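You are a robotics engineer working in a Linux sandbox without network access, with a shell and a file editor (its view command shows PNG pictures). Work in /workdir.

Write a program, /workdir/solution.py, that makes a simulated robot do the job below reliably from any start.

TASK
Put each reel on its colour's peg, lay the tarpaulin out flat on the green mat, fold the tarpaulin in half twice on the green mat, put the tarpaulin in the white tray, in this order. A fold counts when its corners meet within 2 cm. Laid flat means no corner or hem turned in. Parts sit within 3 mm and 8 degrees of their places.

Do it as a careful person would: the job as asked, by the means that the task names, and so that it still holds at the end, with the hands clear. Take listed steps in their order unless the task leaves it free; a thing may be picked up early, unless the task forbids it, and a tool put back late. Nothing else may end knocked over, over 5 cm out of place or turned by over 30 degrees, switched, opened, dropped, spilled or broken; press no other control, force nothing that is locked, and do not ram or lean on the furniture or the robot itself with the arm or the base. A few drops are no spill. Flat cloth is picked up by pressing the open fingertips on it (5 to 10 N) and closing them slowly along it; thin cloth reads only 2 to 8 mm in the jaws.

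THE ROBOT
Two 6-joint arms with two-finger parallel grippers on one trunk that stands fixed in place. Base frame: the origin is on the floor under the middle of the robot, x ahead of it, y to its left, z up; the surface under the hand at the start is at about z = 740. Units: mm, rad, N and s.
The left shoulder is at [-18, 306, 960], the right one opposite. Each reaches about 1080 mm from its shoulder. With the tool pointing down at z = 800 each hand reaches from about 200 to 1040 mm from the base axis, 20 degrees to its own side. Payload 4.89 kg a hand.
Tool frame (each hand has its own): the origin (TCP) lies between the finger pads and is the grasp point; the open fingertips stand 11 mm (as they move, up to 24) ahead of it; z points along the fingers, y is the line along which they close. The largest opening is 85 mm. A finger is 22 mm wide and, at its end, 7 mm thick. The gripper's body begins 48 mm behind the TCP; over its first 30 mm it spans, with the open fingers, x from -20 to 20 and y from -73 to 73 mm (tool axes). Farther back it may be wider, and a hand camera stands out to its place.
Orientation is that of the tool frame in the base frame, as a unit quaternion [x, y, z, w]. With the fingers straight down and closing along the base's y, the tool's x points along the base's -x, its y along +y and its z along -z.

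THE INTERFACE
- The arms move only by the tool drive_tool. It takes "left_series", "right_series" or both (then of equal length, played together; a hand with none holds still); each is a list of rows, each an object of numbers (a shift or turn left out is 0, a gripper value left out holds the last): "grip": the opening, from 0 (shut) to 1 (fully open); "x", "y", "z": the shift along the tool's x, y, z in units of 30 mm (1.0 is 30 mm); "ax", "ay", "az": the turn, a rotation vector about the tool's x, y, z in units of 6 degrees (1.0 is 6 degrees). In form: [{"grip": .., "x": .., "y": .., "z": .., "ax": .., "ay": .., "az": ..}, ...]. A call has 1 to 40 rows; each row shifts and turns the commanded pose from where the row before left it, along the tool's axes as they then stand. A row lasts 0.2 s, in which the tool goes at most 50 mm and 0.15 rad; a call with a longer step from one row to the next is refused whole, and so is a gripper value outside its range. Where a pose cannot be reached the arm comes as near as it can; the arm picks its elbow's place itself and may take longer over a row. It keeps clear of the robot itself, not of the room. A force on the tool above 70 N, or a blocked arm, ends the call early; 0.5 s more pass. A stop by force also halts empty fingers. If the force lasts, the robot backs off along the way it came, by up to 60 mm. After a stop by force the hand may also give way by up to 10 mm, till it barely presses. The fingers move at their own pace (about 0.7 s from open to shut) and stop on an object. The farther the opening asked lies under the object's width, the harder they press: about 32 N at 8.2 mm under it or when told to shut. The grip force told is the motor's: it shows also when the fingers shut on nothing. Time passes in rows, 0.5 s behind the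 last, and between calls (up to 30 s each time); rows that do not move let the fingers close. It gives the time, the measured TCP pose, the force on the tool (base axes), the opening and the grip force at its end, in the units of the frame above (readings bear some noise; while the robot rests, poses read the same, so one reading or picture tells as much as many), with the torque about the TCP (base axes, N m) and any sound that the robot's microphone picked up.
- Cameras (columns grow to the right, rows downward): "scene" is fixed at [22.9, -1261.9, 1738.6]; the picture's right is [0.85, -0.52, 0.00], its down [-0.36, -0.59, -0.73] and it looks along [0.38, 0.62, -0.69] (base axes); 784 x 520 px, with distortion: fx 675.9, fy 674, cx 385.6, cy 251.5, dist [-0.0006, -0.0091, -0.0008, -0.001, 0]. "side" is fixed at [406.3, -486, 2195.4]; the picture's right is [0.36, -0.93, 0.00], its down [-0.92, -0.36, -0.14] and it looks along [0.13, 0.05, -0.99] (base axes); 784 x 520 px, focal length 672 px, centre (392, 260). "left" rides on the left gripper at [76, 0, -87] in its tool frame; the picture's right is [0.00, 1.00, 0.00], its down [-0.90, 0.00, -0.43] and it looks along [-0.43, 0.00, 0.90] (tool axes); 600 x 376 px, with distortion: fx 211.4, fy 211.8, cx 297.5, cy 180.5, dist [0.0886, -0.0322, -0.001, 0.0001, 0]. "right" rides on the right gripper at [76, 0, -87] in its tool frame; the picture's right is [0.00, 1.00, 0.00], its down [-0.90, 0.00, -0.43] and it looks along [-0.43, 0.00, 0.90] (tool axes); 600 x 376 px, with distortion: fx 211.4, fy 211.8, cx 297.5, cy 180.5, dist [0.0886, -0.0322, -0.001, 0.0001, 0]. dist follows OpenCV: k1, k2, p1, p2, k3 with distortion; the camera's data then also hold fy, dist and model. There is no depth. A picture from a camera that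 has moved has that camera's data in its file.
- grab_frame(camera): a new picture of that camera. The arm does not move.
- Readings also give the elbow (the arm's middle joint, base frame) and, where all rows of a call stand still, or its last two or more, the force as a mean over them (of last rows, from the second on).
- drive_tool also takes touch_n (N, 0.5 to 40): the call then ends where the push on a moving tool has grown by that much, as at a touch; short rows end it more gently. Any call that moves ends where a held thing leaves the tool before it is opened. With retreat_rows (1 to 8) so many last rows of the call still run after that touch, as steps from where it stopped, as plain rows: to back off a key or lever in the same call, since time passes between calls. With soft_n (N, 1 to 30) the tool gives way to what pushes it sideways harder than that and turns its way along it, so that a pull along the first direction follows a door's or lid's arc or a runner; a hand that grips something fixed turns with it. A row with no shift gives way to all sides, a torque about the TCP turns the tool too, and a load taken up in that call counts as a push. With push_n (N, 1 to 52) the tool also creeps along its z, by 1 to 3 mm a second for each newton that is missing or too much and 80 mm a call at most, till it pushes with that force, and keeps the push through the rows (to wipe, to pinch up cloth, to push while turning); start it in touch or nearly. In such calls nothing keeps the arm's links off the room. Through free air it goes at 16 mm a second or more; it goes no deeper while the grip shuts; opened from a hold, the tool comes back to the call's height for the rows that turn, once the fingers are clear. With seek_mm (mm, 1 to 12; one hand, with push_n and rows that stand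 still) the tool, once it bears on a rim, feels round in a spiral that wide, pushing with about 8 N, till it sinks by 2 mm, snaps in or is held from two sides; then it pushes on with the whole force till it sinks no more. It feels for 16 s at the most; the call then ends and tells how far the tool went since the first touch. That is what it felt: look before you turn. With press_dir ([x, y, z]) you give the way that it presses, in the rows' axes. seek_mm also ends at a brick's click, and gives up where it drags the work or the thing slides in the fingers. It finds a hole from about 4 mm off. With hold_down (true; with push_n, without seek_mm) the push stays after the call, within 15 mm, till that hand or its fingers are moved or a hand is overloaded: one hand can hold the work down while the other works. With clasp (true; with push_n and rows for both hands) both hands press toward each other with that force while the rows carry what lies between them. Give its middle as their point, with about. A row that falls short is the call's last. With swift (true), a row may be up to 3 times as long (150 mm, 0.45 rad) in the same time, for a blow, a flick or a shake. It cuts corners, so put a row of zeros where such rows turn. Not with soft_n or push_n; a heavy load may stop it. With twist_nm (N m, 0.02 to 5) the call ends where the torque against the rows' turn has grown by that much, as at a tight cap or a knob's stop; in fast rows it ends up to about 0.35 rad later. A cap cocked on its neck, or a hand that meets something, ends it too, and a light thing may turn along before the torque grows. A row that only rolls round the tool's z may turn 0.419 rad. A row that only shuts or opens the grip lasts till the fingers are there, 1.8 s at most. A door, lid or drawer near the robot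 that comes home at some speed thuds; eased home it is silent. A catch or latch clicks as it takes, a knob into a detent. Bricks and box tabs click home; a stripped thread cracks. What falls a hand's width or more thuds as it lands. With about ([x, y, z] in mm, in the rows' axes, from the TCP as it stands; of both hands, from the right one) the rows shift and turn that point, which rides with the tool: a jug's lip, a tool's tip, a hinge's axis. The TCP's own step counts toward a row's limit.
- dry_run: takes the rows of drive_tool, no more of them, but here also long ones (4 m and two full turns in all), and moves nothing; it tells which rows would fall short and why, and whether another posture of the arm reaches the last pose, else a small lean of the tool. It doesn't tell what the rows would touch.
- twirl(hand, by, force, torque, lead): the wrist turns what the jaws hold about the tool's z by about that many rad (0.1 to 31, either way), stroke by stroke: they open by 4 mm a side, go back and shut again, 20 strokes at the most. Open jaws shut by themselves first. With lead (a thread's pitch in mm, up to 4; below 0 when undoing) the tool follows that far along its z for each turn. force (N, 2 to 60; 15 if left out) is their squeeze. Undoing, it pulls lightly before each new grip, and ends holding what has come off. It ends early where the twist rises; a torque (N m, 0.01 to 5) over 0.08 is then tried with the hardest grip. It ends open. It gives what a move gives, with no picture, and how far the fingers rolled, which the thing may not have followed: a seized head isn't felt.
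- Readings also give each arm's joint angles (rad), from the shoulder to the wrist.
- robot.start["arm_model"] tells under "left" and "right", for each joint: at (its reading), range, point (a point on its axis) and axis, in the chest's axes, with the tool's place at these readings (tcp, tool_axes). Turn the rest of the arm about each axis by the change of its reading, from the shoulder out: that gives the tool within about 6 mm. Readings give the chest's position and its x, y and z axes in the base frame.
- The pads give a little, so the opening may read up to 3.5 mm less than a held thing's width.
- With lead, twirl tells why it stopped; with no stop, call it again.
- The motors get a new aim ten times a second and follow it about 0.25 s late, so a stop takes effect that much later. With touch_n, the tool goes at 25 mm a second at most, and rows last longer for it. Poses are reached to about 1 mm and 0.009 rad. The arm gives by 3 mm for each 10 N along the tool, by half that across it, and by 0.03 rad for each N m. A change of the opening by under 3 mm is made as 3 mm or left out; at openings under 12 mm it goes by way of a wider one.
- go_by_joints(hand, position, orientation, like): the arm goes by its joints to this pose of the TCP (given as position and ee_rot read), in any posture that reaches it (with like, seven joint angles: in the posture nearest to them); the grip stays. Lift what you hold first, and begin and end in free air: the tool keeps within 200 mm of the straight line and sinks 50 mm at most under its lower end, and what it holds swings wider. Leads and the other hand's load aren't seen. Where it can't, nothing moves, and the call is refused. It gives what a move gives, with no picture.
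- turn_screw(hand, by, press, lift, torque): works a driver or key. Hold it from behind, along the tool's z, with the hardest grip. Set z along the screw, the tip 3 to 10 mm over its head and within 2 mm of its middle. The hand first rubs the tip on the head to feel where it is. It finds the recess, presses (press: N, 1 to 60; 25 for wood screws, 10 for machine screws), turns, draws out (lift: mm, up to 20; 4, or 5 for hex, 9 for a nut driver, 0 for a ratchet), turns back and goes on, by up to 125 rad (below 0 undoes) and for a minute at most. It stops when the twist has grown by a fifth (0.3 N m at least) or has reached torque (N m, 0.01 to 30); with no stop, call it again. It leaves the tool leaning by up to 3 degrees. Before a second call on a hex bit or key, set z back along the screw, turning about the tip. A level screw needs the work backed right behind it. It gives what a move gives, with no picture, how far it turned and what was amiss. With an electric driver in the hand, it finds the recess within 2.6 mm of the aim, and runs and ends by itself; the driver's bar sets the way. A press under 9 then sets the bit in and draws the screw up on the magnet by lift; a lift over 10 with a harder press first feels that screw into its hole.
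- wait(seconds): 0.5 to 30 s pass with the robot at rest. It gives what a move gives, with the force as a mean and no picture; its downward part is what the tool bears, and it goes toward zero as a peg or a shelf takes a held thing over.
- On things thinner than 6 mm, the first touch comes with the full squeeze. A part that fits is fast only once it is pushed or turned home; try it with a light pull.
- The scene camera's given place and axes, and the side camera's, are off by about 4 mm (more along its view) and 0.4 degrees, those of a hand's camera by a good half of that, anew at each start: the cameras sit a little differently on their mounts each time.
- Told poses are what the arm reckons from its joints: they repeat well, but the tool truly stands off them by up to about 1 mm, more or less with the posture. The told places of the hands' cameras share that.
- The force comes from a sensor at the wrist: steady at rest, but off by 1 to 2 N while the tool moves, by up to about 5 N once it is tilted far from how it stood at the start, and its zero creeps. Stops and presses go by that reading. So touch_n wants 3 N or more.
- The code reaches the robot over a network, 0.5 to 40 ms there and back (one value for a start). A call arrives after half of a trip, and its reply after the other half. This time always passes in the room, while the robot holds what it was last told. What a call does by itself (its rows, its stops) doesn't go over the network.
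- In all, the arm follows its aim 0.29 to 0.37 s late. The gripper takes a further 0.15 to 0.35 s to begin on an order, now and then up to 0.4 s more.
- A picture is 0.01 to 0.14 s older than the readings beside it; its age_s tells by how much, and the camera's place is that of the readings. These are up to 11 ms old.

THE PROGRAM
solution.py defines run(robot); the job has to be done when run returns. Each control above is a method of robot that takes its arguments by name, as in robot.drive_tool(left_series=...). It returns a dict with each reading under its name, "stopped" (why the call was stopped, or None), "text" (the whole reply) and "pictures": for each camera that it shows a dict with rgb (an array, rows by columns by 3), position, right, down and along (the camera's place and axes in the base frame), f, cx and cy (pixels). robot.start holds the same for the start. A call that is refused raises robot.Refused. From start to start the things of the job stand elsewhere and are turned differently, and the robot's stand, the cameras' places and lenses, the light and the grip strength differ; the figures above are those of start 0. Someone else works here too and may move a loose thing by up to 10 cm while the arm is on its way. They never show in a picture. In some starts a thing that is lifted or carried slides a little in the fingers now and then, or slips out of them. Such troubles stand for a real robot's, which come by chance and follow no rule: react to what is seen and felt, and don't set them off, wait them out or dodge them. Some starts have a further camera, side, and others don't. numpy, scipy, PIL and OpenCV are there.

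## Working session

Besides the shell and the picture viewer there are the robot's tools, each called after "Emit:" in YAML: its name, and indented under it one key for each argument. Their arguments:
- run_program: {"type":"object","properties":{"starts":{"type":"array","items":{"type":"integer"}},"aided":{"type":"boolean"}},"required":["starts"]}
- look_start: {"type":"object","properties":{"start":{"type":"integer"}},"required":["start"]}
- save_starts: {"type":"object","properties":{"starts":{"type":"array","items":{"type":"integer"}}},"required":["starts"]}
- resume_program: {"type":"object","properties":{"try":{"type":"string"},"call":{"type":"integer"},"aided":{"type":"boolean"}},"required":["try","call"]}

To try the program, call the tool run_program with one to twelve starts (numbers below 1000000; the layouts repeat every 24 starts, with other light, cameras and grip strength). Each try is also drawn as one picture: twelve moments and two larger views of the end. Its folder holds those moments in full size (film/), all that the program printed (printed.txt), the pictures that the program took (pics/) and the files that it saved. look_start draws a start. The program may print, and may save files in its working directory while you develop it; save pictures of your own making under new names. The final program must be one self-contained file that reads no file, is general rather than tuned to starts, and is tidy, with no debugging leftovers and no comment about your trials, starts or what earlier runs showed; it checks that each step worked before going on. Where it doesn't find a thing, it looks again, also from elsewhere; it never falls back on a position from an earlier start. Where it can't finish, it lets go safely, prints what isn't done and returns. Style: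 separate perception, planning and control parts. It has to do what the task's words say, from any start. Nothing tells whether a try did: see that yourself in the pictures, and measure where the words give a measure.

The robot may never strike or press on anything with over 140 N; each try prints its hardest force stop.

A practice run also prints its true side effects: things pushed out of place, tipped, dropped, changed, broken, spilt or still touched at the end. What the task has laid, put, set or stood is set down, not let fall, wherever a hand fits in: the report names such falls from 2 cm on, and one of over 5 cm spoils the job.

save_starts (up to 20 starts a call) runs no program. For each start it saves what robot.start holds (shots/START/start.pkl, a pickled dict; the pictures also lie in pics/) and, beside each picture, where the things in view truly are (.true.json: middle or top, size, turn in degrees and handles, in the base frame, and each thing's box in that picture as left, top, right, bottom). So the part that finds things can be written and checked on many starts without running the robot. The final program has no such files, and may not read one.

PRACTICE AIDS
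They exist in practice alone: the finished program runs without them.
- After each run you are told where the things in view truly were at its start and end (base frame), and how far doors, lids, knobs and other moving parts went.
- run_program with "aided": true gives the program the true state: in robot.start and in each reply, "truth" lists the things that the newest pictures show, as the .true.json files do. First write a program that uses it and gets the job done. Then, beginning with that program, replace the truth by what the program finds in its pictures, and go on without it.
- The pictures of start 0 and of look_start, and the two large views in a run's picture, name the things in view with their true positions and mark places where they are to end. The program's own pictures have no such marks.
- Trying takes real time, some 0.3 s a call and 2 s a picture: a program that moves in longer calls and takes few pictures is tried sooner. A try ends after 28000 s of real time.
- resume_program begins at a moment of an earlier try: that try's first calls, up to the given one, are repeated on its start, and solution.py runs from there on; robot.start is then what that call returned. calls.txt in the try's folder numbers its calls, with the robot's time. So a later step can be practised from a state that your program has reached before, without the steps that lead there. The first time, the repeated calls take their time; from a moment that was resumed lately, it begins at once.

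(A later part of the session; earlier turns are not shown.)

Emit:
run_program:
  starts: [0,1,2,4,5,8,10,13]
  aided: true

```text
start 0: the program ran to its end; ended at 439 s after 285 calls; force stops 0; side effects: none; picture: runs/056_start0/film.png
truly, at the start (base frame, mm): red strap reel middle [610.0, -623.0, 755.0], turned -151.0 degrees; yellow strap reel middle [541.0, -532.0, 755.0], turned -167.0 degrees; green strap reel middle [606.0, -323.0, 755.0], turned -153.0 degrees; black strap reel middle [485.0, -445.0, 755.0], turned 73.0 degrees; tarpaulin middle [882.0, -227.0, 741.0], its own corners [[1109.0, -261.0, 745.0], [856.0, -9.0, 743.0], [664.0, -189.0, 745.0], [917.0, -445.0, 741.0]], 100% lying open; green mat top [636.0, -438.0, 742.0], turned -135.0 degrees; white tray top [430.0, -706.0, 745.0], turned -135.0 degrees; white tray middle [403.0, -679.0, 758.0], turned -135.0 degrees; bearing packet middle [308.0, -810.0, 749.0], turned -141.0 degrees; spare servo middle [232.0, -733.0, 750.0], turned -127.0 degrees; spares box left side middle [231.0, -849.0, 741.0], turned to -0.0 degrees (shut 90.0, open 0.0); spares box left back ear middle [293.0, -912.0, 741.0], turned to 0.0 degrees (shut 90.0, open 0.0); spares box left front ear middle [168.0, -786.0, 741.0], turned to -0.0 degrees (shut 90.0, open 0.0)
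truly, at the end (base frame, mm): red strap reel middle [416.0, -571.0, 758.0], turned 122.0 degrees; yellow strap reel middle [331.0, -573.0, 758.0], turned 142.0 degrees; green strap reel middle [298.0, -608.0, 758.0], turned 136.0 degrees; black strap reel middle [358.0, -516.0, 758.0], turned -92.0 degrees; tarpaulin middle [882.0, -227.0, 741.0], its own corners [[1109.0, -261.0, 745.0], [856.0, -9.0, 743.0], [664.0, -189.0, 745.0], [917.0, -445.0, 741.0]], 100% lying open; green mat top [636.0, -438.0, 742.0], turned -135.0 degrees; white tray top [430.0, -706.0, 745.0], turned -135.0 degrees; white tray middle [403.0, -679.0, 758.0], turned -135.0 degrees; spare servo middle [232.0, -733.0, 750.0], turned -127.0 degrees; bearing packet middle [308.0, -810.0, 749.0], turned -141.0 degrees
truly, parts that move: spares box left side turns from 90 (shut) to 0 (open) degrees: -0 at the start, -0 to -0 on the way, -0 at the end; spares box left back ear turns from 90 (shut) to 0 (open) degrees: 0 at the start, 0 to 0 on the way, 0 at the end; spares box left front ear turns from 90 (shut) to 0 (open) degrees: -0 at the start, -0 to -0 on the way, -0 at the end; spares box inner wall turns from 90 (shut) to 0 (open) degrees: -0 at the start, -0 to -0 on the way, -0 at the end; spares box wall top turns from 90 (shut) to 0 (open) degrees: -0 at the start, -0 to -0 on the way, -0 at the end; spares box front wall turns from 90 (shut) to 0 (open) degrees: -0 at the start, -0 to -0 on the way, -0 at the end; spares box left lid wing turns from 90 (shut) to 0 (open) degrees: 0 at the start, 0 to 0 on the way, 0 at the end
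The black reel: the fingers cannot get round it.
The black reel: the fingers cannot get round it.
The black reel: the fingers cannot get round it.
The black reel: the fingers cannot get round it.
The black reel: the fingers cannot get round it.
The black reel: the fingers cannot get round it.
The black reel: the fingers cannot get round it.
The black reel: the fingers cannot get round it.
The black reel: the fingers cannot get round it.
The black reel: the fingers cannot get round it.
The black reel: the fingers cannot get round it.
The black reel: the fingers cannot get round it.
The black reel: the fingers cannot get round it.
The red reel: the fingers cannot get round it.
The red reel: the fingers cannot get round it.
The red reel: the fingers cannot get round it.
The red reel: the fingers cannot get round it.
The red reel: the fingers cannot get round it.
The red reel: the fingers cannot get round it.
The red reel: the fingers cannot get round it.
The red reel: the fingers cannot get round it.
The red reel: the fingers cannot get round it.
The red reel: the fingers cannot get round it.
The red reel: the fingers cannot get round it.
The red reel: the fingers cannot get round it.
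The red reel: the fingers cannot get round it.

start 1: the program ran to its end; ended at 475 s after 263 calls; force stops 0; side effects: none; picture: runs/056_start1/film.png
truly, at the start (base frame, mm): red strap reel middle [747.0, 151.0, 755.0], turned 56.0 degrees; yellow strap reel middle [865.0, 43.0, 755.0], turned 118.0 degrees; green strap reel middle [790.0, 273.0, 755.0], turned -120.0 degrees; black strap reel middle [780.0, 67.0, 755.0], turned -90.0 degrees; tarpaulin middle [736.0, 522.0, 741.0], its own corners [[909.0, 647.0, 710.0], [563.0, 647.0, 757.0], [560.0, 387.0, 742.0], [919.0, 401.0, 743.0]], 98% lying open; green mat top [760.0, 190.0, 742.0], turned -90.0 degrees; white tray top [803.0, -145.0, 745.0], turned -90.0 degrees; spare servo middle [682.0, -305.0, 750.0], turned -82.0 degrees; white tray middle [765.0, -145.0, 758.0], turned -90.0 degrees; spares box left front ear middle [675.0, -387.0, 741.0], turned to -0.0 degrees (shut 90.0, open 0.0); bearing packet middle [790.0, -305.0, 749.0], turned -96.0 degrees; spares box left side middle [764.0, -387.0, 741.0], turned to -0.0 degrees (shut 90.0, open 0.0); spares box inner wall middle [616.0, -500.0, 741.0], turned to -0.0 degrees (shut 90.0, open 0.0)
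truly, at the end (base frame, mm): red strap reel middle [640.0, -71.0, 758.0], turned 75.0 degrees; yellow strap reel middle [639.0, -122.0, 758.0], turned -121.0 degrees; green strap reel middle [640.0, -170.0, 758.0], turned -116.0 degrees; black strap reel middle [640.0, -219.0, 758.0], turned 75.0 degrees; tarpaulin middle [736.0, 522.0, 741.0], its own corners [[909.0, 647.0, 710.0], [563.0, 647.0, 757.0], [560.0, 387.0, 742.0], [919.0, 401.0, 743.0]], 98% lying open; green mat top [760.0, 190.0, 742.0], turned -90.0 degrees; white tray top [803.0, -145.0, 745.0], turned -90.0 degrees; spare servo middle [682.0, -305.0, 750.0], turned -82.0 degrees
truly, parts that move: spares box left front ear turns from 90 (shut) to 0 (open) degrees: -0 at the start, -0 to -0 on the way, -0 at the end; spares box left side turns from 90 (shut) to 0 (open) degrees: -0 at the start, -0 to -0 on the way, -0 at the end; spares box inner wall turns from 90 (shut) to 0 (open) degrees: -0 at the start, -0 to -0 on the way, -0 at the end; spares box wall top turns from 90 (shut) to 0 (open) degrees: -0 at the start, -0 to -0 on the way, -0 at the end; spares box front wall turns from 90 (shut) to 0 (open) degrees: -0 at the start, -0 to -0 on the way, -0 at the end; spares box left back ear turns from 90 (shut) to 0 (open) degrees: 0 at the start, 0 to 0 on the way, 0 at the end; spares box left lid wing turns from 90 (shut) to 0 (open) degrees: 0 at the start, 0 to 0 on the way, 0 at the end; spares box lid turns from 90 (shut) to 0 (open) degrees: -0 at the start, -0 to -0 on the way, -0 at the end
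The green reel: stopped in row 14 (left hand): the held thing left the tool; the commanded pose is now the measured one.
The yellow reel: a hand did not get to its place.
The red reel: stopped in row 13 (right hand): the held thing left the tool; the commanded pose is now the measured one.

start 2: the program ran to its end; ended at 411 s after 231 calls; force stops 0; side effects: none; picture: runs/056_start2/film.png
truly, at the start (base frame, mm): red strap reel middle [742.0, 225.0, 755.0], turned -7.0 degrees; yellow strap reel middle [786.0, 170.0, 755.0], turned -126.0 degrees; green strap reel middle [670.0, 137.0, 755.0], turned -120.0 degrees; black strap reel middle [819.0, 83.0, 755.0], turned 10.0 degrees; tarpaulin middle [671.0, 569.0, 741.0], its own corners [[862.0, 699.0, 742.0], [511.0, 699.0, 743.0], [483.0, 449.0, 741.0], [843.0, 431.0, 743.0]], 100% lying open; green mat top [710.0, 240.0, 742.0], turned -90.0 degrees; white tray top [753.0, -95.0, 745.0], turned -90.0 degrees; white tray middle [715.0, -95.0, 758.0], turned -90.0 degrees; spare servo middle [632.0, -255.0, 750.0], turned -82.0 degrees; bearing packet middle [740.0, -255.0, 749.0], turned -96.0 degrees
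truly, at the end (base frame, mm): red strap reel middle [590.0, -23.0, 758.0], turned -32.0 degrees; yellow strap reel middle [589.0, -71.0, 758.0], turned 96.0 degrees; green strap reel middle [590.0, -121.0, 758.0], turned 165.0 degrees; black strap reel middle [590.0, -170.0, 758.0], turned 105.0 degrees; tarpaulin middle [671.0, 569.0, 741.0], its own corners [[862.0, 699.0, 742.0], [511.0, 699.0, 743.0], [483.0, 449.0, 741.0], [843.0, 431.0, 743.0]], 100% lying open; green mat top [710.0, 240.0, 742.0], turned -90.0 degrees; white tray top [753.0, -96.0, 745.0], turned -90.0 degrees; spare servo middle [632.0, -255.0, 750.0], turned -82.0 degrees
truly, parts that move: spares box left front ear turns from 90 (shut) to 0 (open) degrees: -0 at the start, -0 to -0 on the way, -0 at the end; spares box left side turns from 90 (shut) to 0 (open) degrees: -0 at the start, -0 to -0 on the way, -0 at the end; spares box inner wall turns from 90 (shut) to 0 (open) degrees: -0 at the start, -0 to -0 on the way, -0 at the end; spares box wall top turns from 90 (shut) to 0 (open) degrees: -0 at the start, -0 to -0 on the way, -0 at the end; spares box front wall turns from 90 (shut) to 0 (open) degrees: -0 at the start, -0 to -0 on the way, -0 at the end; spares box left back ear turns from 90 (shut) to 0 (open) degrees: 0 at the start, 0 to 0 on the way, 0 at the end; spares box left lid wing turns from 90 (shut) to 0 (open) degrees: 0 at the start, 0 to 0 on the way, 0 at the end; spares box right front ear turns from 90 (shut) to 0 (open) degrees: -0 at the start, -0 to -0 on the way, -0 at the end
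The red reel: stopped in row 5 (left hand): the held thing left the tool; the commanded pose is now the measured one.

start 4: the program ran to its end; ended at 435 s after 252 calls; force stops 0; side effects: none; picture: runs/056_start4/film.png
truly, at the start (base frame, mm): red strap reel middle [800.0, 205.0, 755.0], turned 14.0 degrees; yellow strap reel middle [726.0, 212.0, 755.0], turned -153.0 degrees; green strap reel middle [841.0, 105.0, 755.0], turned 78.0 degrees; black strap reel middle [631.0, 281.0, 755.0], turned 128.0 degrees; tarpaulin middle [714.0, 602.0, 741.0], its own corners [[901.0, 741.0, 738.0], [541.0, 741.0, 739.0], [532.0, 471.0, 744.0], [893.0, 472.0, 743.0]], 100% lying open; green mat top [710.0, 290.0, 742.0], turned -90.0 degrees; white tray top [753.0, -45.0, 745.0], turned -90.0 degrees; white tray middle [715.0, -45.0, 758.0], turned -90.0 degrees; spare servo middle [632.0, -205.0, 750.0], turned -82.0 degrees; bearing packet middle [740.0, -205.0, 749.0], turned -96.0 degrees; spares box left front ear middle [625.0, -287.0, 741.0], turned to -0.0 degrees (shut 90.0, open 0.0); spares box left side middle [714.0, -287.0, 741.0], turned to -0.0 degrees (shut 90.0, open 0.0); spares box left back ear middle [802.0, -287.0, 741.0], turned to 0.0 degrees (shut 90.0, open 0.0); spares box front wall middle [625.0, -400.0, 741.0], turned to -0.0 degrees (shut 90.0, open 0.0); spares box wall top middle [595.0, -400.0, 741.0], turned to -0.0 degrees (shut 90.0, open 0.0); spares box inner wall middle [566.0, -400.0, 741.0], turned to -0.0 degrees (shut 90.0, open 0.0)
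truly, at the end (base frame, mm): red strap reel middle [590.0, 28.0, 758.0], turned 144.0 degrees; yellow strap reel middle [590.0, -20.0, 758.0], turned 168.0 degrees; green strap reel middle [590.0, -69.0, 758.0], turned -31.0 degrees; black strap reel middle [590.0, -119.0, 758.0], turned 125.0 degrees; tarpaulin middle [714.0, 602.0, 741.0], its own corners [[901.0, 741.0, 738.0], [541.0, 741.0, 739.0], [532.0, 471.0, 744.0], [893.0, 472.0, 743.0]], 100% lying open; green mat top [710.0, 290.0, 742.0], turned -90.0 degrees; white tray top [753.0, -45.0, 745.0], turned -90.0 degrees; spare servo middle [632.0, -205.0, 750.0], turned -82.0 degrees; spares box left front ear middle [625.0, -287.0, 741.0], turned to -0.0 degrees (shut 90.0, open 0.0); spares box inner wall middle [566.0, -400.0, 741.0], turned to -0.0 degrees (shut 90.0, open 0.0); spares box wall top middle [595.0, -400.0, 741.0], turned to -0.0 degrees (shut 90.0, open 0.0); spares box front wall middle [625.0, -400.0, 741.0], turned to -0.0 degrees (shut 90.0, open 0.0); spares box left side middle [714.0, -287.0, 741.0], turned to -0.0 degrees (shut 90.0, open 0.0); bearing packet middle [740.0, -205.0, 749.0], turned -96.0 degrees
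truly, parts that move: spares box left front ear turns from 90 (shut) to 0 (open) degrees: -0 at the start, -0 to -0 on the way, -0 at the end; spares box left side turns from 90 (shut) to 0 (open) degrees: -0 at the start, -0 to -0 on the way, -0 at the end; spares box left back ear turns from 90 (shut) to 0 (open) degrees: 0 at the start, 0 to 0 on the way, 0 at the end; spares box front wall turns from 90 (shut) to 0 (open) degrees: -0 at the start, -0 to -0 on the way, -0 at the end; spares box wall top turns from 90 (shut) to 0 (open) degrees: -0 at the start, -0 to -0 on the way, -0 at the end; spares box inner wall turns from 90 (shut) to 0 (open) degrees: -0 at the start, -0 to -0 on the way, -0 at the end; spares box left lid wing turns from 90 (shut) to 0 (open) degrees: 0 at the start, 0 to 0 on the way, 0 at the end; spares box back wall turns from 90 (shut) to 0 (open) degrees: -0 at the start, -0 to -0 on the way, -0 at the end
The black reel: the fingers cannot get round it.
The black reel: the fingers cannot get round it.
The black reel: stopped in row 7 (left hand): the held thing left the tool; the commanded pose is now the measured one.
The green reel: it slipped out of the fingers.

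start 5: the program ran to its end; ended at 605 s after 376 calls; force stops 0; side effects: none; picture: runs/056_start5/film.png
truly, at the start (base frame, mm): red strap reel middle [605.0, 229.0, 755.0], turned 138.0 degrees; yellow strap reel middle [571.0, 157.0, 755.0], turned -148.0 degrees; green strap reel middle [695.0, 210.0, 755.0], turned -138.0 degrees; black strap reel middle [743.0, 138.0, 755.0], turned 52.0 degrees; tarpaulin middle [664.0, 613.0, 741.0], its own corners [[843.0, 749.0, 758.0], [490.0, 748.0, 739.0], [485.0, 478.0, 744.0], [846.0, 488.0, 742.0]], 100% lying open; green mat top [660.0, 290.0, 742.0], turned -90.0 degrees; white tray top [703.0, -45.0, 745.0], turned -90.0 degrees; white tray middle [665.0, -45.0, 758.0], turned -90.0 degrees; spare servo middle [582.0, -205.0, 750.0], turned -82.0 degrees; bearing packet middle [690.0, -205.0, 749.0], turned -96.0 degrees; spares box left front ear middle [575.0, -287.0, 741.0], turned to -0.0 degrees (shut 90.0, open 0.0); spares box left side middle [664.0, -287.0, 741.0], turned to -0.0 degrees (shut 90.0, open 0.0)
truly, at the end (base frame, mm): red strap reel middle [543.0, 33.0, 758.0], turned -90.0 degrees; yellow strap reel middle [543.0, -17.0, 758.0], turned -29.0 degrees; green strap reel middle [542.0, -65.0, 758.0], turned 14.0 degrees; black strap reel middle [654.0, 280.0, 757.0], turned -45.0 degrees; tarpaulin middle [664.0, 613.0, 741.0], its own corners [[843.0, 749.0, 758.0], [490.0, 748.0, 739.0], [485.0, 478.0, 744.0], [846.0, 488.0, 742.0]], 100% lying open; green mat top [660.0, 290.0, 742.0], turned -90.0 degrees; white tray top [705.0, -43.0, 745.0], turned -90.0 degrees; spares box inner wall middle [516.0, -400.0, 741.0], turned to -0.0 degrees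 (shut 90.0, open 0.0); spares box wall top middle [545.0, -400.0, 741.0], turned to -0.0 degrees (shut 90.0, open 0.0); spares box front wall middle [575.0, -400.0, 741.0], turned to -0.0 degrees (shut 90.0, open 0.0); spares box left front ear middle [575.0, -287.0, 741.0], turned to -0.0 degrees (shut 90.0, open 0.0); spares box right front ear middle [575.0, -513.0, 741.0], turned to -0.0 degrees (shut 90.0, open 0.0); spare servo middle [582.0, -205.0, 750.0], turned -82.0 degrees; spares box middle [664.0, -400.0, 741.0], turned -90.0 degrees; spares box left side middle [664.0, -287.0, 741.0], turned to -0.0 degrees (shut 90.0, open 0.0); spares box right side middle [664.0, -513.0, 741.0], turned to -0.0 degrees (shut 90.0, open 0.0)
truly, parts that move: spares box left front ear turns from 90 (shut) to 0 (open) degrees: -0 at the start, -0 to -0 on the way, -0 at the end; spares box left side turns from 90 (shut) to 0 (open) degrees: -0 at the start, -0 to -0 on the way, -0 at the end; spares box inner wall turns from 90 (shut) to 0 (open) degrees: -0 at the start, -0 to -0 on the way, -0 at the end; spares box wall top turns from 90 (shut) to 0 (open) degrees: -0 at the start, -0 to -0 on the way, -0 at the end; spares box front wall turns from 90 (shut) to 0 (open) degrees: -0 at the start, -0 to -0 on the way, -0 at the end; spares box left back ear turns from 90 (shut) to 0 (open) degrees: 0 at the start, 0 to 0 on the way, 0 at the end; spares box left lid wing turns from 90 (shut) to 0 (open) degrees: 0 at the start, 0 to 0 on the way, 0 at the end; spares box right front ear turns from 90 (shut) to 0 (open) degrees: -0 at the start, -0 to -0 on the way, -0 at the end
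The black reel: the fingers cannot get round it.
The black reel: the fingers cannot get round it.
The black reel: the fingers cannot get round it.
The black reel: the fingers cannot get round it.
The black reel: the fingers cannot get round it.
The black reel: the fingers cannot get round it.
The black reel: the fingers cannot get round it.
The black reel: the fingers cannot get round it.
The black reel: the fingers cannot get round it.
The black reel: the fingers cannot get round it.
The black reel: the fingers cannot get round it.
The black reel: the fingers cannot get round it.
The black reel: the fingers cannot get round it.
The green reel: it is no longer where it was seen.
The green reel: stopped in row 6 (left hand): the held thing left the tool; the commanded pose is now the measured one.
The yellow reel: the fingers missed it.
The red reel: the fingers missed it.
The red reel: the fingers missed it.
The red reel: the fingers missed it.
The red reel: it slipped out of the fingers.
The red reel: the fingers cannot get round it.
The red reel: the fingers cannot get round it.
The red reel: the fingers cannot get round it.
The red reel: the fingers missed it.
The red reel: the fingers cannot get round it.

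start 8: the program ran to its end; ended at 444 s after 242 calls; force stops 0; side effects: none; picture: runs/056_start8/film.png
truly, at the start (base frame, mm): red strap reel middle [565.0, 50.0, 755.0], turned -35.0 degrees; yellow strap reel middle [624.0, 30.0, 755.0], turned 26.0 degrees; green strap reel middle [508.0, 64.0, 755.0], turned -41.0 degrees; black strap reel middle [523.0, 129.0, 755.0], turned -4.0 degrees; tarpaulin middle [512.0, 474.0, 741.0], its own corners [[688.0, 596.0, 727.0], [359.0, 597.0, 713.0], [326.0, 350.0, 738.0], [687.0, 342.0, 744.0]], 98% lying open; green mat top [560.0, 140.0, 742.0], turned -90.0 degrees; white tray top [603.0, -195.0, 745.0], turned -90.0 degrees; white tray middle [565.0, -195.0, 758.0], turned -90.0 degrees; bearing packet middle [590.0, -355.0, 749.0], turned -96.0 degrees; spare servo middle [483.0, -354.0, 750.0], turned -82.0 degrees
truly, at the end (base frame, mm): red strap reel middle [441.0, -122.0, 758.0], turned 97.0 degrees; yellow strap reel middle [441.0, -170.0, 758.0], turned -105.0 degrees; green strap reel middle [441.0, -219.0, 758.0], turned 164.0 degrees; black strap reel middle [440.0, -268.0, 758.0], turned -105.0 degrees; tarpaulin middle [512.0, 474.0, 741.0], its own corners [[688.0, 596.0, 727.0], [359.0, 597.0, 713.0], [326.0, 350.0, 738.0], [687.0, 342.0, 744.0]], 98% lying open; green mat top [560.0, 140.0, 742.0], turned -90.0 degrees; white tray top [603.0, -195.0, 745.0], turned -90.0 degrees; spare servo middle [483.0, -354.0, 750.0], turned -82.0 degrees; spares box left front ear middle [475.0, -437.0, 741.0], turned to -0.0 degrees (shut 90.0, open 0.0); bearing packet middle [590.0, -355.0, 749.0], turned -96.0 degrees; spares box left side middle [564.0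, -437.0, 741.0], turned to -0.0 degrees (shut 90.0, open 0.0); white tray middle [565.0, -195.0, 758.0], turned -90.0 degrees; spares box left back ear middle [652.0, -437.0, 741.0], turned to 0.0 degrees (shut 90.0, open 0.0); spares box wall top middle [445.0, -550.0, 741.0], turned to -0.0 degrees (shut 90.0, open 0.0); spares box front wall middle [475.0, -550.0, 741.0], turned to -0.0 degrees (shut 90.0, open 0.0); spares box inner wall middle [416.0, -550.0, 741.0], turned to -0.0 degrees (shut 90.0, open 0.0)
truly, parts that move: spares box left front ear turns from 90 (shut) to 0 (open) degrees: -0 at the start, -0 to -0 on the way, -0 at the end; spares box left side turns from 90 (shut) to 0 (open) degrees: -0 at the start, -0 to -0 on the way, -0 at the end; spares box inner wall turns from 90 (shut) to 0 (open) degrees: -0 at the start, -0 to -0 on the way, -0 at the end; spares box wall top turns from 90 (shut) to 0 (open) degrees: -0 at the start, -0 to -0 on the way, -0 at the end; spares box front wall turns from 90 (shut) to 0 (open) degrees: -0 at the start, -0 to -0 on the way, -0 at the end; spares box left back ear turns from 90 (shut) to 0 (open) degrees: 0 at the start, 0 to 0 on the way, 0 at the end; spares box left lid wing turns from 90 (shut) to 0 (open) degrees: 0 at the start, 0 to 0 on the way, 0 at the end; spares box right front ear turns from 90 (shut) to 0 (open) degrees: -0 at the start, -0 to -0 on the way, -0 at the end
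The black reel: the fingers cannot get round it.
The yellow reel: stopped in row 9 (left hand): the held thing left the tool; the commanded pose is now the measured one.

start 10: the program ran to its end; ended at 556 s after 298 calls; force stops 0; side effects: none; picture: runs/056_start10/film.png
truly, at the start (base frame, mm): red strap reel middle [689.0, 93.0, 755.0], turned 13.0 degrees; yellow strap reel middle [779.0, 223.0, 755.0], turned -94.0 degrees; green strap reel middle [794.0, 128.0, 755.0], turned 144.0 degrees; black strap reel middle [714.0, 148.0, 755.0], turned -67.0 degrees; tarpaulin middle [719.0, 521.0, 741.0], its own corners [[893.0, 642.0, 715.0], [558.0, 648.0, 764.0], [538.0, 392.0, 745.0], [899.0, 396.0, 743.0]], 98% lying open; green mat top [710.0, 190.0, 742.0], turned -90.0 degrees; white tray top [753.0, -145.0, 745.0], turned -90.0 degrees; white tray middle [715.0, -145.0, 758.0], turned -90.0 degrees; spare servo middle [632.0, -305.0, 750.0], turned -82.0 degrees
truly, at the end (base frame, mm): red strap reel middle [590.0, -73.0, 758.0], turned 121.0 degrees; yellow strap reel middle [589.0, -121.0, 758.0], turned 37.0 degrees; green strap reel middle [590.0, -170.0, 758.0], turned -76.0 degrees; black strap reel middle [590.0, -219.0, 758.0], turned 177.0 degrees; tarpaulin middle [719.0, 521.0, 741.0], its own corners [[893.0, 642.0, 715.0], [558.0, 648.0, 764.0], [538.0, 392.0, 745.0], [899.0, 396.0, 743.0]], 98% lying open; green mat top [710.0, 190.0, 742.0], turned -90.0 degrees; white tray top [753.0, -145.0, 745.0], turned -90.0 degrees; spare servo middle [632.0, -305.0, 750.0], turned -82.0 degrees; spares box left front ear middle [625.0, -387.0, 741.0], turned to -0.0 degrees (shut 90.0, open 0.0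); spares box inner wall middle [566.0, -500.0, 741.0], turned to -0.0 degrees (shut 90.0, open 0.0); spares box wall top middle [595.0, -500.0, 741.0], turned to -0.0 degrees (shut 90.0, open 0.0); white tray middle [715.0, -145.0, 758.0], turned -90.0 degrees; bearing packet middle [740.0, -305.0, 749.0], turned -96.0 degrees; spares box left side middle [714.0, -387.0, 741.0], turned to -0.0 degrees (shut 90.0, open 0.0); spares box front wall middle [625.0, -500.0, 741.0], turned to -0.0 degrees (shut 90.0, open 0.0)
truly, parts that move: spares box left front ear turns from 90 (shut) to 0 (open) degrees: -0 at the start, -0 to -0 on the way, -0 at the end; spares box left side turns from 90 (shut) to 0 (open) degrees: -0 at the start, -0 to -0 on the way, -0 at the end; spares box inner wall turns from 90 (shut) to 0 (open) degrees: -0 at the start, -0 to -0 on the way, -0 at the end; spares box wall top turns from 90 (shut) to 0 (open) degrees: -0 at the start, -0 to -0 on the way, -0 at the end; spares box front wall turns from 90 (shut) to 0 (open) degrees: -0 at the start, -0 to -0 on the way, -0 at the end; spares box left back ear turns from 90 (shut) to 0 (open) degrees: 0 at the start, 0 to 0 on the way, 0 at the end; spares box left lid wing turns from 90 (shut) to 0 (open) degrees: 0 at the start, 0 to 0 on the way, 0 at the end; spares box right side turns from 90 (shut) to 0 (open) degrees: -0 at the start, -0 to -0 on the way, -0 at the end
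The red reel: the fingers cannot get round it.
The red reel: the fingers cannot get round it.
The red reel: the fingers cannot get round it.
The red reel: stopped in row 4 (left hand): the held thing left the tool; the commanded pose is now the measured one.
The red reel: stopped in row 12 (left hand): the held thing left the tool; the commanded pose is now the measured one.

start 13: the program ran to its end; ended at 329 s after 187 calls; force stops 0; side effects: none; picture: runs/056_start13/film.png
truly, at the start (base frame, mm): red strap reel middle [660.0, 205.0, 755.0], turned 90.0 degrees; yellow strap reel middle [652.0, 109.0, 755.0], turned -106.0 degrees; green strap reel middle [771.0, 179.0, 755.0], turned -19.0 degrees; black strap reel middle [606.0, 184.0, 755.0], turned 129.0 degrees; tarpaulin middle [683.0, 506.0, 741.0], its own corners [[875.0, 639.0, 739.0], [516.0, 649.0, 744.0], [497.0, 382.0, 744.0], [857.0, 369.0, 741.0]], 100% lying open; green mat top [660.0, 190.0, 742.0], turned -90.0 degrees; white tray top [703.0, -145.0, 745.0], turned -90.0 degrees; white tray middle [665.0, -145.0, 758.0], turned -90.0 degrees; spare servo middle [582.0, -305.0, 750.0], turned -82.0 degrees; bearing packet middle [690.0, -305.0, 749.0], turned -96.0 degrees; spares box left front ear middle [575.0, -387.0, 741.0], turned to -0.0 degrees (shut 90.0, open 0.0)
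truly, at the end (base frame, mm): red strap reel middle [539.0, -71.0, 758.0], turned 120.0 degrees; yellow strap reel middle [539.0, -120.0, 758.0], turned 77.0 degrees; green strap reel middle [539.0, -170.0, 758.0], turned 31.0 degrees; black strap reel middle [540.0, -219.0, 758.0], turned -175.0 degrees; tarpaulin middle [683.0, 506.0, 741.0], its own corners [[875.0, 639.0, 739.0], [516.0, 649.0, 744.0], [497.0, 382.0, 744.0], [857.0, 369.0, 741.0]], 100% lying open; green mat top [660.0, 190.0, 742.0], turned -90.0 degrees; white tray top [703.0, -145.0, 745.0], turned -90.0 degrees; spares box left front ear middle [575.0, -387.0, 741.0], turned to -0.0 degrees (shut 90.0, open 0.0); spares box inner wall middle [516.0, -500.0, 741.0], turned to -0.0 degrees (shut 90.0, open 0.0); spare servo middle [582.0, -305.0, 750.0], turned -82.0 degrees; spares box wall top middle [545.0, -500.0, 741.0], turned to -0.0 degrees (shut 90.0, open 0.0); spares box front wall middle [575.0, -500.0, 741.0], turned to -0.0 degrees (shut 90.0, open 0.0); spares box left side middle [664.0, -387.0, 741.0], turned to -0.0 degrees (shut 90.0, open 0.0); spares box middle [664.0, -500.0, 741.0], turned -90.0 degrees; bearing packet middle [690.0, -305.0, 749.0], turned -96.0 degrees; spares box right front ear middle [575.0, -613.0, 741.0], turned to -0.0 degrees (shut 90.0, open 0.0)
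truly, parts that move: spares box left front ear turns from 90 (shut) to 0 (open) degrees: -0 at the start, -0 to -0 on the way, -0 at the end; spares box left side turns from 90 (shut) to 0 (open) degrees: -0 at the start, -0 to -0 on the way, -0 at the end; spares box inner wall turns from 90 (shut) to 0 (open) degrees: -0 at the start, -0 to -0 on the way, -0 at the end; spares box wall top turns from 90 (shut) to 0 (open) degrees: -0 at the start, -0 to -0 on the way, -0 at the end; spares box front wall turns from 90 (shut) to 0 (open) degrees: -0 at the start, -0 to -0 on the way, -0 at the end; spares box left back ear turns from 90 (shut) to 0 (open) degrees: 0 at the start, 0 to 0 on the way, 0 at the end; spares box left lid wing turns from 90 (shut) to 0 (open) degrees: 0 at the start, 0 to 0 on the way, 0 at the end; spares box right side turns from 90 (shut) to 0 (open) degrees: -0 at the start, -0 to -0 on the way, -0 at the end
The black reel: stopped in row 10 (left hand): the held thing left the tool; the commanded pose is now the measured one.
```

```bash
cd /workdir; ls runs | tail -30; wc -l dev/src/*; grep -v -i "dry" runs/056_start5/log.txt | cut -c1-220 | tail -90
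```

```text
054_start961
054_start964
054_start970
054_start972
054_start975
054_start976
054_start977
054_start978
054_start979
054_start984
055_start1008
055_start1010
055_start1013
055_start1019
055_start1022
055_start1029
055_start1032
055_start960
055_start972
055_start978
055_start984
055_start996
056_start0
056_start1
056_start10
056_start13
056_start2
056_start4
056_start5
056_start8
   161 dev/src/a_head.py
   385 dev/src/b_perception.py
   614 dev/src/c_planning.py
   318 dev/src/d_control.py
   459 dev/src/e_job.py
    93 dev/src/z_harness.py
  2030 total
  #310 t507.3 r916 9 rows {} ('r', [405.7, -199.9, 1038.9], [0.4, 0.3, 0.2], 85.3) 
  #311 t508.2 r918 1 rows {} ('l', [648.8, 156.6, 1124.9], [0.8, -0.7, -0.5], 85.3) 
  #312 grab left
  #313 t511.0 r923 9 rows {} ('r', [583.0, -116.6, 826.1], [-0.6, -0.9, 0.6], 85.3) 
  #314 grab right
  #315 t512.1 r926 1 rows {} ('r', [583.0, -85.7, 826.3], [0.2, -0.3, 0.2], 85.3) 
  #316 grab right
LOCAL red [-146.1  -81.3] 0 False [521.0, -130.0, 784.0]
RESCUE red [[ 517.7 -133.8] 0.0 [29. 29.]] False
NUDGE red False [-146.1  -81.3] tray [[663.5 -52. ] 0.2 [330. 210.]] [705.0, -43.0, 745.0]
PRINT The red reel: the fingers cannot get round it.
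  #317 t514.9 r932 9 rows {} ('r', [405.1, -198.7, 1039.2], [-0.1, -0.1, 0.6], 85.3) 
  #318 t515.7 r933 1 rows {} ('l', [648.7, 157.0, 1125.2], [0.2, -0.3, 0.2], 85.3) 
  #319 grab left
  #320 t518.5 r938 9 rows {} ('r', [583.9, -118.5, 826.3], [0.1, -0.2, 0.4], 85.3) 
  #321 grab right
  #322 t519.6 r941 1 rows {} ('r', [583.9, -86.1, 826.5], [0.6, -0.9, -0.1], 85.3) 
  #323 grab right
LOCAL red [-146.3  -81.5] 0 False [521.0, -130.0, 784.0]
RESCUE red [[ 517.4 -134. ] 0.0 [29. 29.]] False
NUDGE red False [-146.3  -81.5] tray [[663.5 -52. ] 0.2 [330. 210.]] [705.0, -43.0, 745.0]
PRINT The red reel: the fingers cannot get round it.
  #324 t522.5 r947 9 rows {} ('r', [404.9, -200.5, 1038.8], [0.8, -0.4, 0.1], 85.3) 
  #325 t523.4 r949 1 rows {} ('l', [648.5, 157.2, 1125.1], [-0.3, -0.4, 0.2], 85.3) 
  #326 grab left
  #327 t526.0 r953 9 rows {} ('r', [584.4, -117.7, 827.5], [0.4, 0.0, 0.1], 85.3) 
  #328 grab right
  #329 t527.1 r956 1 rows {} ('r', [582.0, -85.4, 825.9], [0.0, -0.3, 0.2], 85.3) 
  #330 grab right
LOCAL red [-145.1  -73.9] 0 False [521.0, -130.0, 784.0]
RESCUE red [[ 518.6 -126.2] 0.0 [29. 29.]] False
TAKE left [ 518.6 -126.2  775.5] 0.0 true [[521.0, -130.0, 784.0], [525.0, -129.0, 758.0]]
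  #331 t530.4 r962 12 rows {} ('r', [468.4, -432.7, 1037.9], [0.0, -0.1, 0.2], 85.3) 
  #332 t533.6 r967 12 rows {} ('l', [518.6, -125.7, 822.0], [0.5, -0.5, 0.5], 35.3) 
  #333 t534.8 r971 4 rows {'touch_n': 8} ('l', [518.7, -126.4, 818.2], [-0.4, -0.6, 0.2], 35.3) STOP stopped in row 2 (left hand): the force on the tool changed by as much as was asked; the commanded pose now lies on the
  #334 t535.7 r972 1 rows {} ('l', [518.8, -126.5, 818.4], [-0.4, -0.5, 0.1], 35.3) 
  #335 t537.0 r974 3 rows {} ('l', [517.9, -125.7, 865.4], [0.3, -0.4, -0.3], 35.3) 
PRINT The red reel: the fingers missed it.
  #336 t540.1 r977 12 rows {} ('l', [648.4, 158.5, 1124.1], [-0.2, -1.0, -0.5], 85.3) 
  #337 grab left
  #338 t543.2 r983 12 rows {} ('r', [583.4, -116.8, 825.5], [0.4, -0.3, 0.3], 85.3) 
  #339 grab right
  #340 t544.3 r986 1 rows {} ('r', [582.9, -86.0, 825.9], [0.0, -0.7, 0.5], 85.3) 
  #341 grab right
LOCAL red [-144.8  -80.7] 0 False [522.0, -130.0, 784.0]
RESCUE red [[ 518.9 -132.9] 0.0 [29. 29.]] False
NUDGE red False [-144.8  -80.7] tray [[663.4 -51.7] 0.2 [330. 210.]] [705.0, -43.0, 745.0]
PRINT The red reel: the fingers cannot get round it.
  #342 t547.0 r992 9 rows {} ('r', [406.3, -199.9, 1040.5], [-0.1, 0.1, -0.1], 85.3) 
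  #343 t547.9 r993 1 rows {} ('l', [649.0, 157.4, 1124.7], [0.6, -0.2, -0.6], 85.3) 
  #344 grab left
  #345 t550.5 r998 9 rows {} ('r', [583.0, -117.4, 826.4], [-0.1, -0.3, 0.8], 85.3) 
  #346 grab right
  #347 t551.8 r1002 1 rows {} ('r', [583.5, -85.5, 825.8], [0.1, -0.2, 0.3], 85.3) 
  #348 grab right
LOCAL red [-145.3  -73.2] 0 False [522.0, -130.0, 784.0]
RESCUE red [[ 518.4 -125.6] 0.0 [29. 29.]] False
TAKE left [ 524.4 -125.6  775.5] 0.0 true [[522.0, -130.0, 784.0], [525.0, -129.0, 758.0]]
  #349 t555.1 r1009 12 rows {} ('r', [468.2, -371.5, 1038.3], [0.5, 0.3, -0.1], 85.3) 
  #350 t558.2 r1014 12 rows {} ('l', [525.2, -125.9, 822.1], [0.6, -0.4, -0.3], 35.7) 
  #351 t560.8 r1019 4 rows {'touch_n': 8} ('l', [524.8, -125.2, 784.7], [-1.2, 0.0, 1.5], 35.7) STOP stopped in row 4 (left hand): the force on the tool changed by as much as was asked; the commanded pose now lies on the
  #352 t562.7 r1025 1 rows {} ('l', [524.8, -125.8, 785.1], [-0.1, -0.8, 2.4], 27.9) 
  #353 t564.0 r1028 3 rows {} ('l', [524.4, -124.8, 830.9], [0.3, -0.6, -1.1], 27.9) 
  #354 t569.5 r1040 24 rows {} ('l', [662.1, 286.6, 829.7], [-0.1, -0.9, -0.4], 27.9) 
  #355 t572.0 r1048 9 rows {} ('l', [672.4, 296.5, 829.7], [-0.9, 1.8, -1.4], 27.9) 
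  #356 t573.2 r1051 3 rows {} ('l', [672.2, 298.2, 787.7], [-0.7, 2.6, -0.7], 27.9) 
  #357 t574.9 r1054 6 rows {'touch_n': 3} ('l', [672.0, 297.6, 771.4], [-0.4, 2.1, 0.4], 27.9) STOP stopped in row 5 (left hand): the force on the tool changed by as much as was asked; the commanded pose now lies on the 
  #358 t576.1 r1056 1 rows {} ('l', [672.0, 297.6, 771.4], [-0.7, 2.1, -1.0], 44.3) 
  #359 t577.2 r1058 2 rows {} ('l', [671.9, 297.6, 813.5], [-1.2, 2.4, -1.5], 44.3) 
  #360 t580.3 r1063 12 rows {} ('l', [662.0, 362.8, 826.3], [-0.1, -1.6, -0.2], 85.3) 
  #361 grab left
TAKE left [707.4 332.7 771. ] 90.0 true [[707.0, 333.0, 755.0]]
  #362 t582.2 r1067 2 rows {} ('l', [707.8, 332.8, 817.3], [-0.2, -0.4, -0.5], 50.4) 
  #363 t584.7 r1070 4 rows {'touch_n': 8} ('l', [707.1, 332.3, 771.1], [-0.2, -0.9, 0.0], 50.4) 
  #364 t586.6 r1072 1 rows {} ('l', [707.0, 332.3, 771.1], [0.1, -0.8, -0.1], 28.8) 
  #365 t587.9 r1075 3 rows {} ('l', [707.6, 333.0, 818.3], [0.5, -0.5, -0.8], 28.8) 
  #366 t591.5 r1081 15 rows {} ('l', [540.6, 90.0, 817.1], [-0.3, -0.3, -0.4], 28.8) 
  #367 grab left
  #368 t592.9 r1085 3 rows {} ('l', [542.1, 31.7, 816.5], [0.3, -0.6, -1.0], 28.8) 
  #369 t593.7 r1086 1 rows {} ('l', [542.7, 31.0, 817.8], [0.5, -0.4, -0.4], 28.8) 
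  #370 t596.2 r1092 10 rows {'touch_n': 4} ('l', [542.3, 32.0, 783.4], [-0.4, -1.1, -0.2], 28.8) STOP stopped in row 10 (left hand): the force on the tool changed by as much as was asked; the commanded pose now lies on t
  #371 t597.6 r1096 3 rows {'touch_n': 5} ('l', [542.7, 31.8, 774.0], [-0.4, -1.1, 0.1], 28.8) STOP stopped in row 3 (left hand): the force on the tool changed by as much as was asked; the commanded pose now lies on the 
SEAT True [542.3  31.7 774. ] [0.4 0.1 0. ]
  #372 t598.9 r1098 1 rows {} ('l', [542.7, 31.8, 774.0], [-0.1, -0.7, -0.3], 37.6) 
  #373 t600.2 r1099 3 rows {} ('l', [542.2, 32.1, 827.0], [0.3, -0.9, -0.8], 37.6) 
  #374 grab left
ONPEG red
  #375 t604.5 r1104 18 rows {} ('l', [379.3, 163.5, 1040.7], [0.0, -0.5, -0.4], 85.3) 
  #376 t605.3 r1105 1 rows {} ('r', [467.7, -372.0, 1040.2], [0.2, -0.2, 0.3], 85.3) 
END 04:41:49 605.3
```

```bash
cd /workdir; cat dev/src/a_head.py; cat dev/v6.py
```

```text
"""Put the reels on their pegs, then lay out, fold and stow the tarpaulin.

Lengths are in mm, angles in rad, and places in the robot's base frame.
"""
import copy
import itertools
import math
import re
from collections import namedtuple

import cv2
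import numpy as np
from scipy.ndimage import gaussian_filter1d
from scipy.optimize import least_squares
from scipy.spatial.transform import Rotation

# The things of the job.
TABLE_Z = 740.0
MAT_Z = TABLE_Z + 2
MAT_SIZE = (330.0, 410.0)
TRAY_FLOOR_Z = TABLE_Z + 5
TRAY_RIM_Z = TABLE_Z + 36
TRAY_SIZE = (330.0, 210.0)
BAY_SIZE = (240.0, 198.0)
PEG_TOP_Z = TABLE_Z + 39
PEGS_TO_TRAY = 125.0
PEGS_TO_BAY = 163.0
PEGS_TO_DIVIDER = 39.0
WALL = 4.0
PEG_RADIUS = 5.0
DISC_RADIUS = 17.9
REEL_RADIUS = 14.5
REEL_HEIGHT = 26.0
TARP_SIZE = (270.0, 360.0)
COLOURS = ('black', 'green', 'yellow', 'red')

# The robot.
HANDS = ('left', 'right')
FULL_OPENING = 85.0
CAMERA_IN_TOOL = np.array([76.0, 0.0, -87.0])


class Failed(Exception):
    """A step did not work."""


# ======================================================================
# Geometry
# ======================================================================

UP = np.array([0.0, 0.0, 1.0])
Pose = namedtuple('Pose', 'p R')


def length(vector):
    return math.sqrt(vector @ vector)


def unit(vector):
    return vector / length(vector)


def heading(angle):
    return np.array([math.cos(angle), math.sin(angle), 0.0])


def bearing(vector):
    return math.atan2(vector[1], vector[0])


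def left_of(vector):
    return np.array([-vector[1], vector[0], 0.0])


def wrap(angle):
    return (angle + math.pi) % (2 * math.pi) - math.pi


def at_height(point, z):
    return np.array([point[0], point[1], z])


def apart(first, second):
    """Distance between two points, seen from above."""
    return math.hypot(first[0] - second[0], first[1] - second[1])


def turn(rotation_vector):
    return cv2.Rodrigues(np.asarray(rotation_vector, float))[0]


def tilt(lean):
    """The rotation that tips downward fingers toward the level vector lean, by its length."""
    return turn(-left_of(lean))


def pointing(yaw, lean=(0.0, 0.0)):
    """Tool axes with the fingers down and the camera behind them, seen along yaw."""
    ahead = heading(yaw)
    return tilt(lean) @ np.column_stack([-ahead, left_of(ahead), -UP])


def yaw_and_lean(axes):
    """The inverse of pointing()."""
    lean = heading(bearing(axes[:, 2])) * math.acos(min(1.0, -axes[2, 2]))
    return bearing(-tilt(-lean) @ axes[:, 0]), lean


def finger_length(opening):
    """How far the fingertips stand ahead of the TCP at this opening."""
    return math.sqrt(57.5 ** 2 - (opening / 2 - 5.6) ** 2) - 33


def tips_at(point, axes, opening=0.0):
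    """The pose that has the middle between the fingertips at point."""
    return Pose(point - axes[:, 2] * finger_length(opening), axes)


def raised(pose, height):
    return Pose(pose.p + height * UP, pose.R)


class Rect:
    """A level rectangle with axes u and v; v points to the left of u."""

    def __init__(self, centre, angle, size):
        self.centre = at_height(centre, 0.0)
        self.angle = angle
        self.size = np.array(size, float)
        self.u = heading(angle)
        self.v = left_of(self.u)

    @classmethod
    def around(cls, points):
        centre, size, degrees = cv2.minAreaRect(np.float32(points[:, :2]))
        return cls(centre, math.radians(degrees), size)

    def at(self, a, b, z=0.0):
        return self.centre + a * self.u + b * self.v + z * UP

    def local(self, points):
        return (points - self.centre) @ np.column_stack([self.u, self.v])

    def corners(self):
        return np.array([self.at(*(self.size / 2 * signs))
                         for signs in ((-1, -1), (1, -1), (1, 1), (-1, 1))])

    def margin(self, points):
        """How far inside the rectangle the outermost of the points lies."""
        return float(np.min(self.size / 2 - np.abs(self.local(points))))

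    def grown(self, margin):
        return Rect(self.centre, self.angle, self.size + 2 * margin)

    def facing(self, direction):
        """The same rectangle, with u along the side that is nearest to direction."""
        quarters = round(wrap(bearing(direction) - self.angle) / (math.pi / 2))
        size = self.size[::-1] if quarters % 2 else self.size
        return Rect(self.centre, self.angle + quarters * math.pi / 2, size)


def variant(k): return {}
class Dropped(Exception): pass
_rng = np.random.default_rng()
_seat0 = Job.seat
def _seat(job, colour, plan):
    if not job.drops: return _seat0(job, colour, plan)
    job.drops -= 1
    rig = job.rig; hand = plan.hand; T = job.tray.outline
    for _ in range(200):
        a = _rng.choice([-143, -143, -143, 143, -100, -66]); b = _rng.choice([-1, 1]) * _rng.uniform(80, 85)
        if a < -90 and any(apart(T.at(a, b), job.pegs[c]) < 40 for c in job.seated): continue
        lying = _rng.random() < 0.75
        yaw = T.angle + _rng.integers(4) * math.pi / 2
        axes = pointing(yaw, -(1.25 if lying else 0) * heading(yaw))
        pose = reel_pose(T.at(a, b, 808 if lying else 795), axes)
        if job.space.fits(hand, [pose, raised(pose, 60)], 10) and np.min((job.space.arms[hand].links(pose)[:, 2] - Arm.RADII)[:-4]) > PEG_TOP_Z + 5: break
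    rig.follow({hand: [raised(rig.pose(hand), 50)]}, 20)
    rig.travel({hand: raised(pose, 60)}); rig.travel({hand: pose})
    rig.grip([hand], 45)
    rig.hold_still([hand], 5); rig.follow({hand: [raised(rig.pose(hand), 70)]}, 20); rig.view('scene')
    t = rig.robot.thing(colour + ' strap reel')
    log('DROP', colour, a, round(b), lying, None if t is None else (T.local(np.array(t['centre'], float)), t['centre'][2]), 'call', rig.robot.n)
    raise Dropped()
Job.seat = _seat
def experiment(robot):
    job = Job(robot); job.survey()
    for colour in COLOURS:
        job.drops = 1
        while True:
            try:
                job.put_on_peg(colour); log('ONPEG', colour); break
            except Dropped:
                job.reels.pop(colour, None)
            except Failed as f:
                log('GAVEUP', colour, f); job.reels.pop(colour, None); break
    job.let_go()
_after(Job, 'sits_on_peg', lambda j, r, c: log('SITS', c, r))
def _nd(j, r, c, sq, cols):
    t = j.rig.robot.thing(c + ' strap reel'); tt = j.rig.robot.thing('white tray')
    log('NUDGE', c, r, j.tray.outline.local(sq.centre), 'tray', _rect(j.tray.outline), tt and tt.get('centre', tt.get('top')))
_after(Job, 'nudge', _nd)
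_before(Job, 'rescue', lambda j, c, sq, up: log('LOCAL', c, j.tray.outline.local(sq.centre), round(math.degrees(sq.angle - j.tray.outline.angle)), up, (j.rig.robot.thing(c + ' strap reel') or {}).get('centre')))
```

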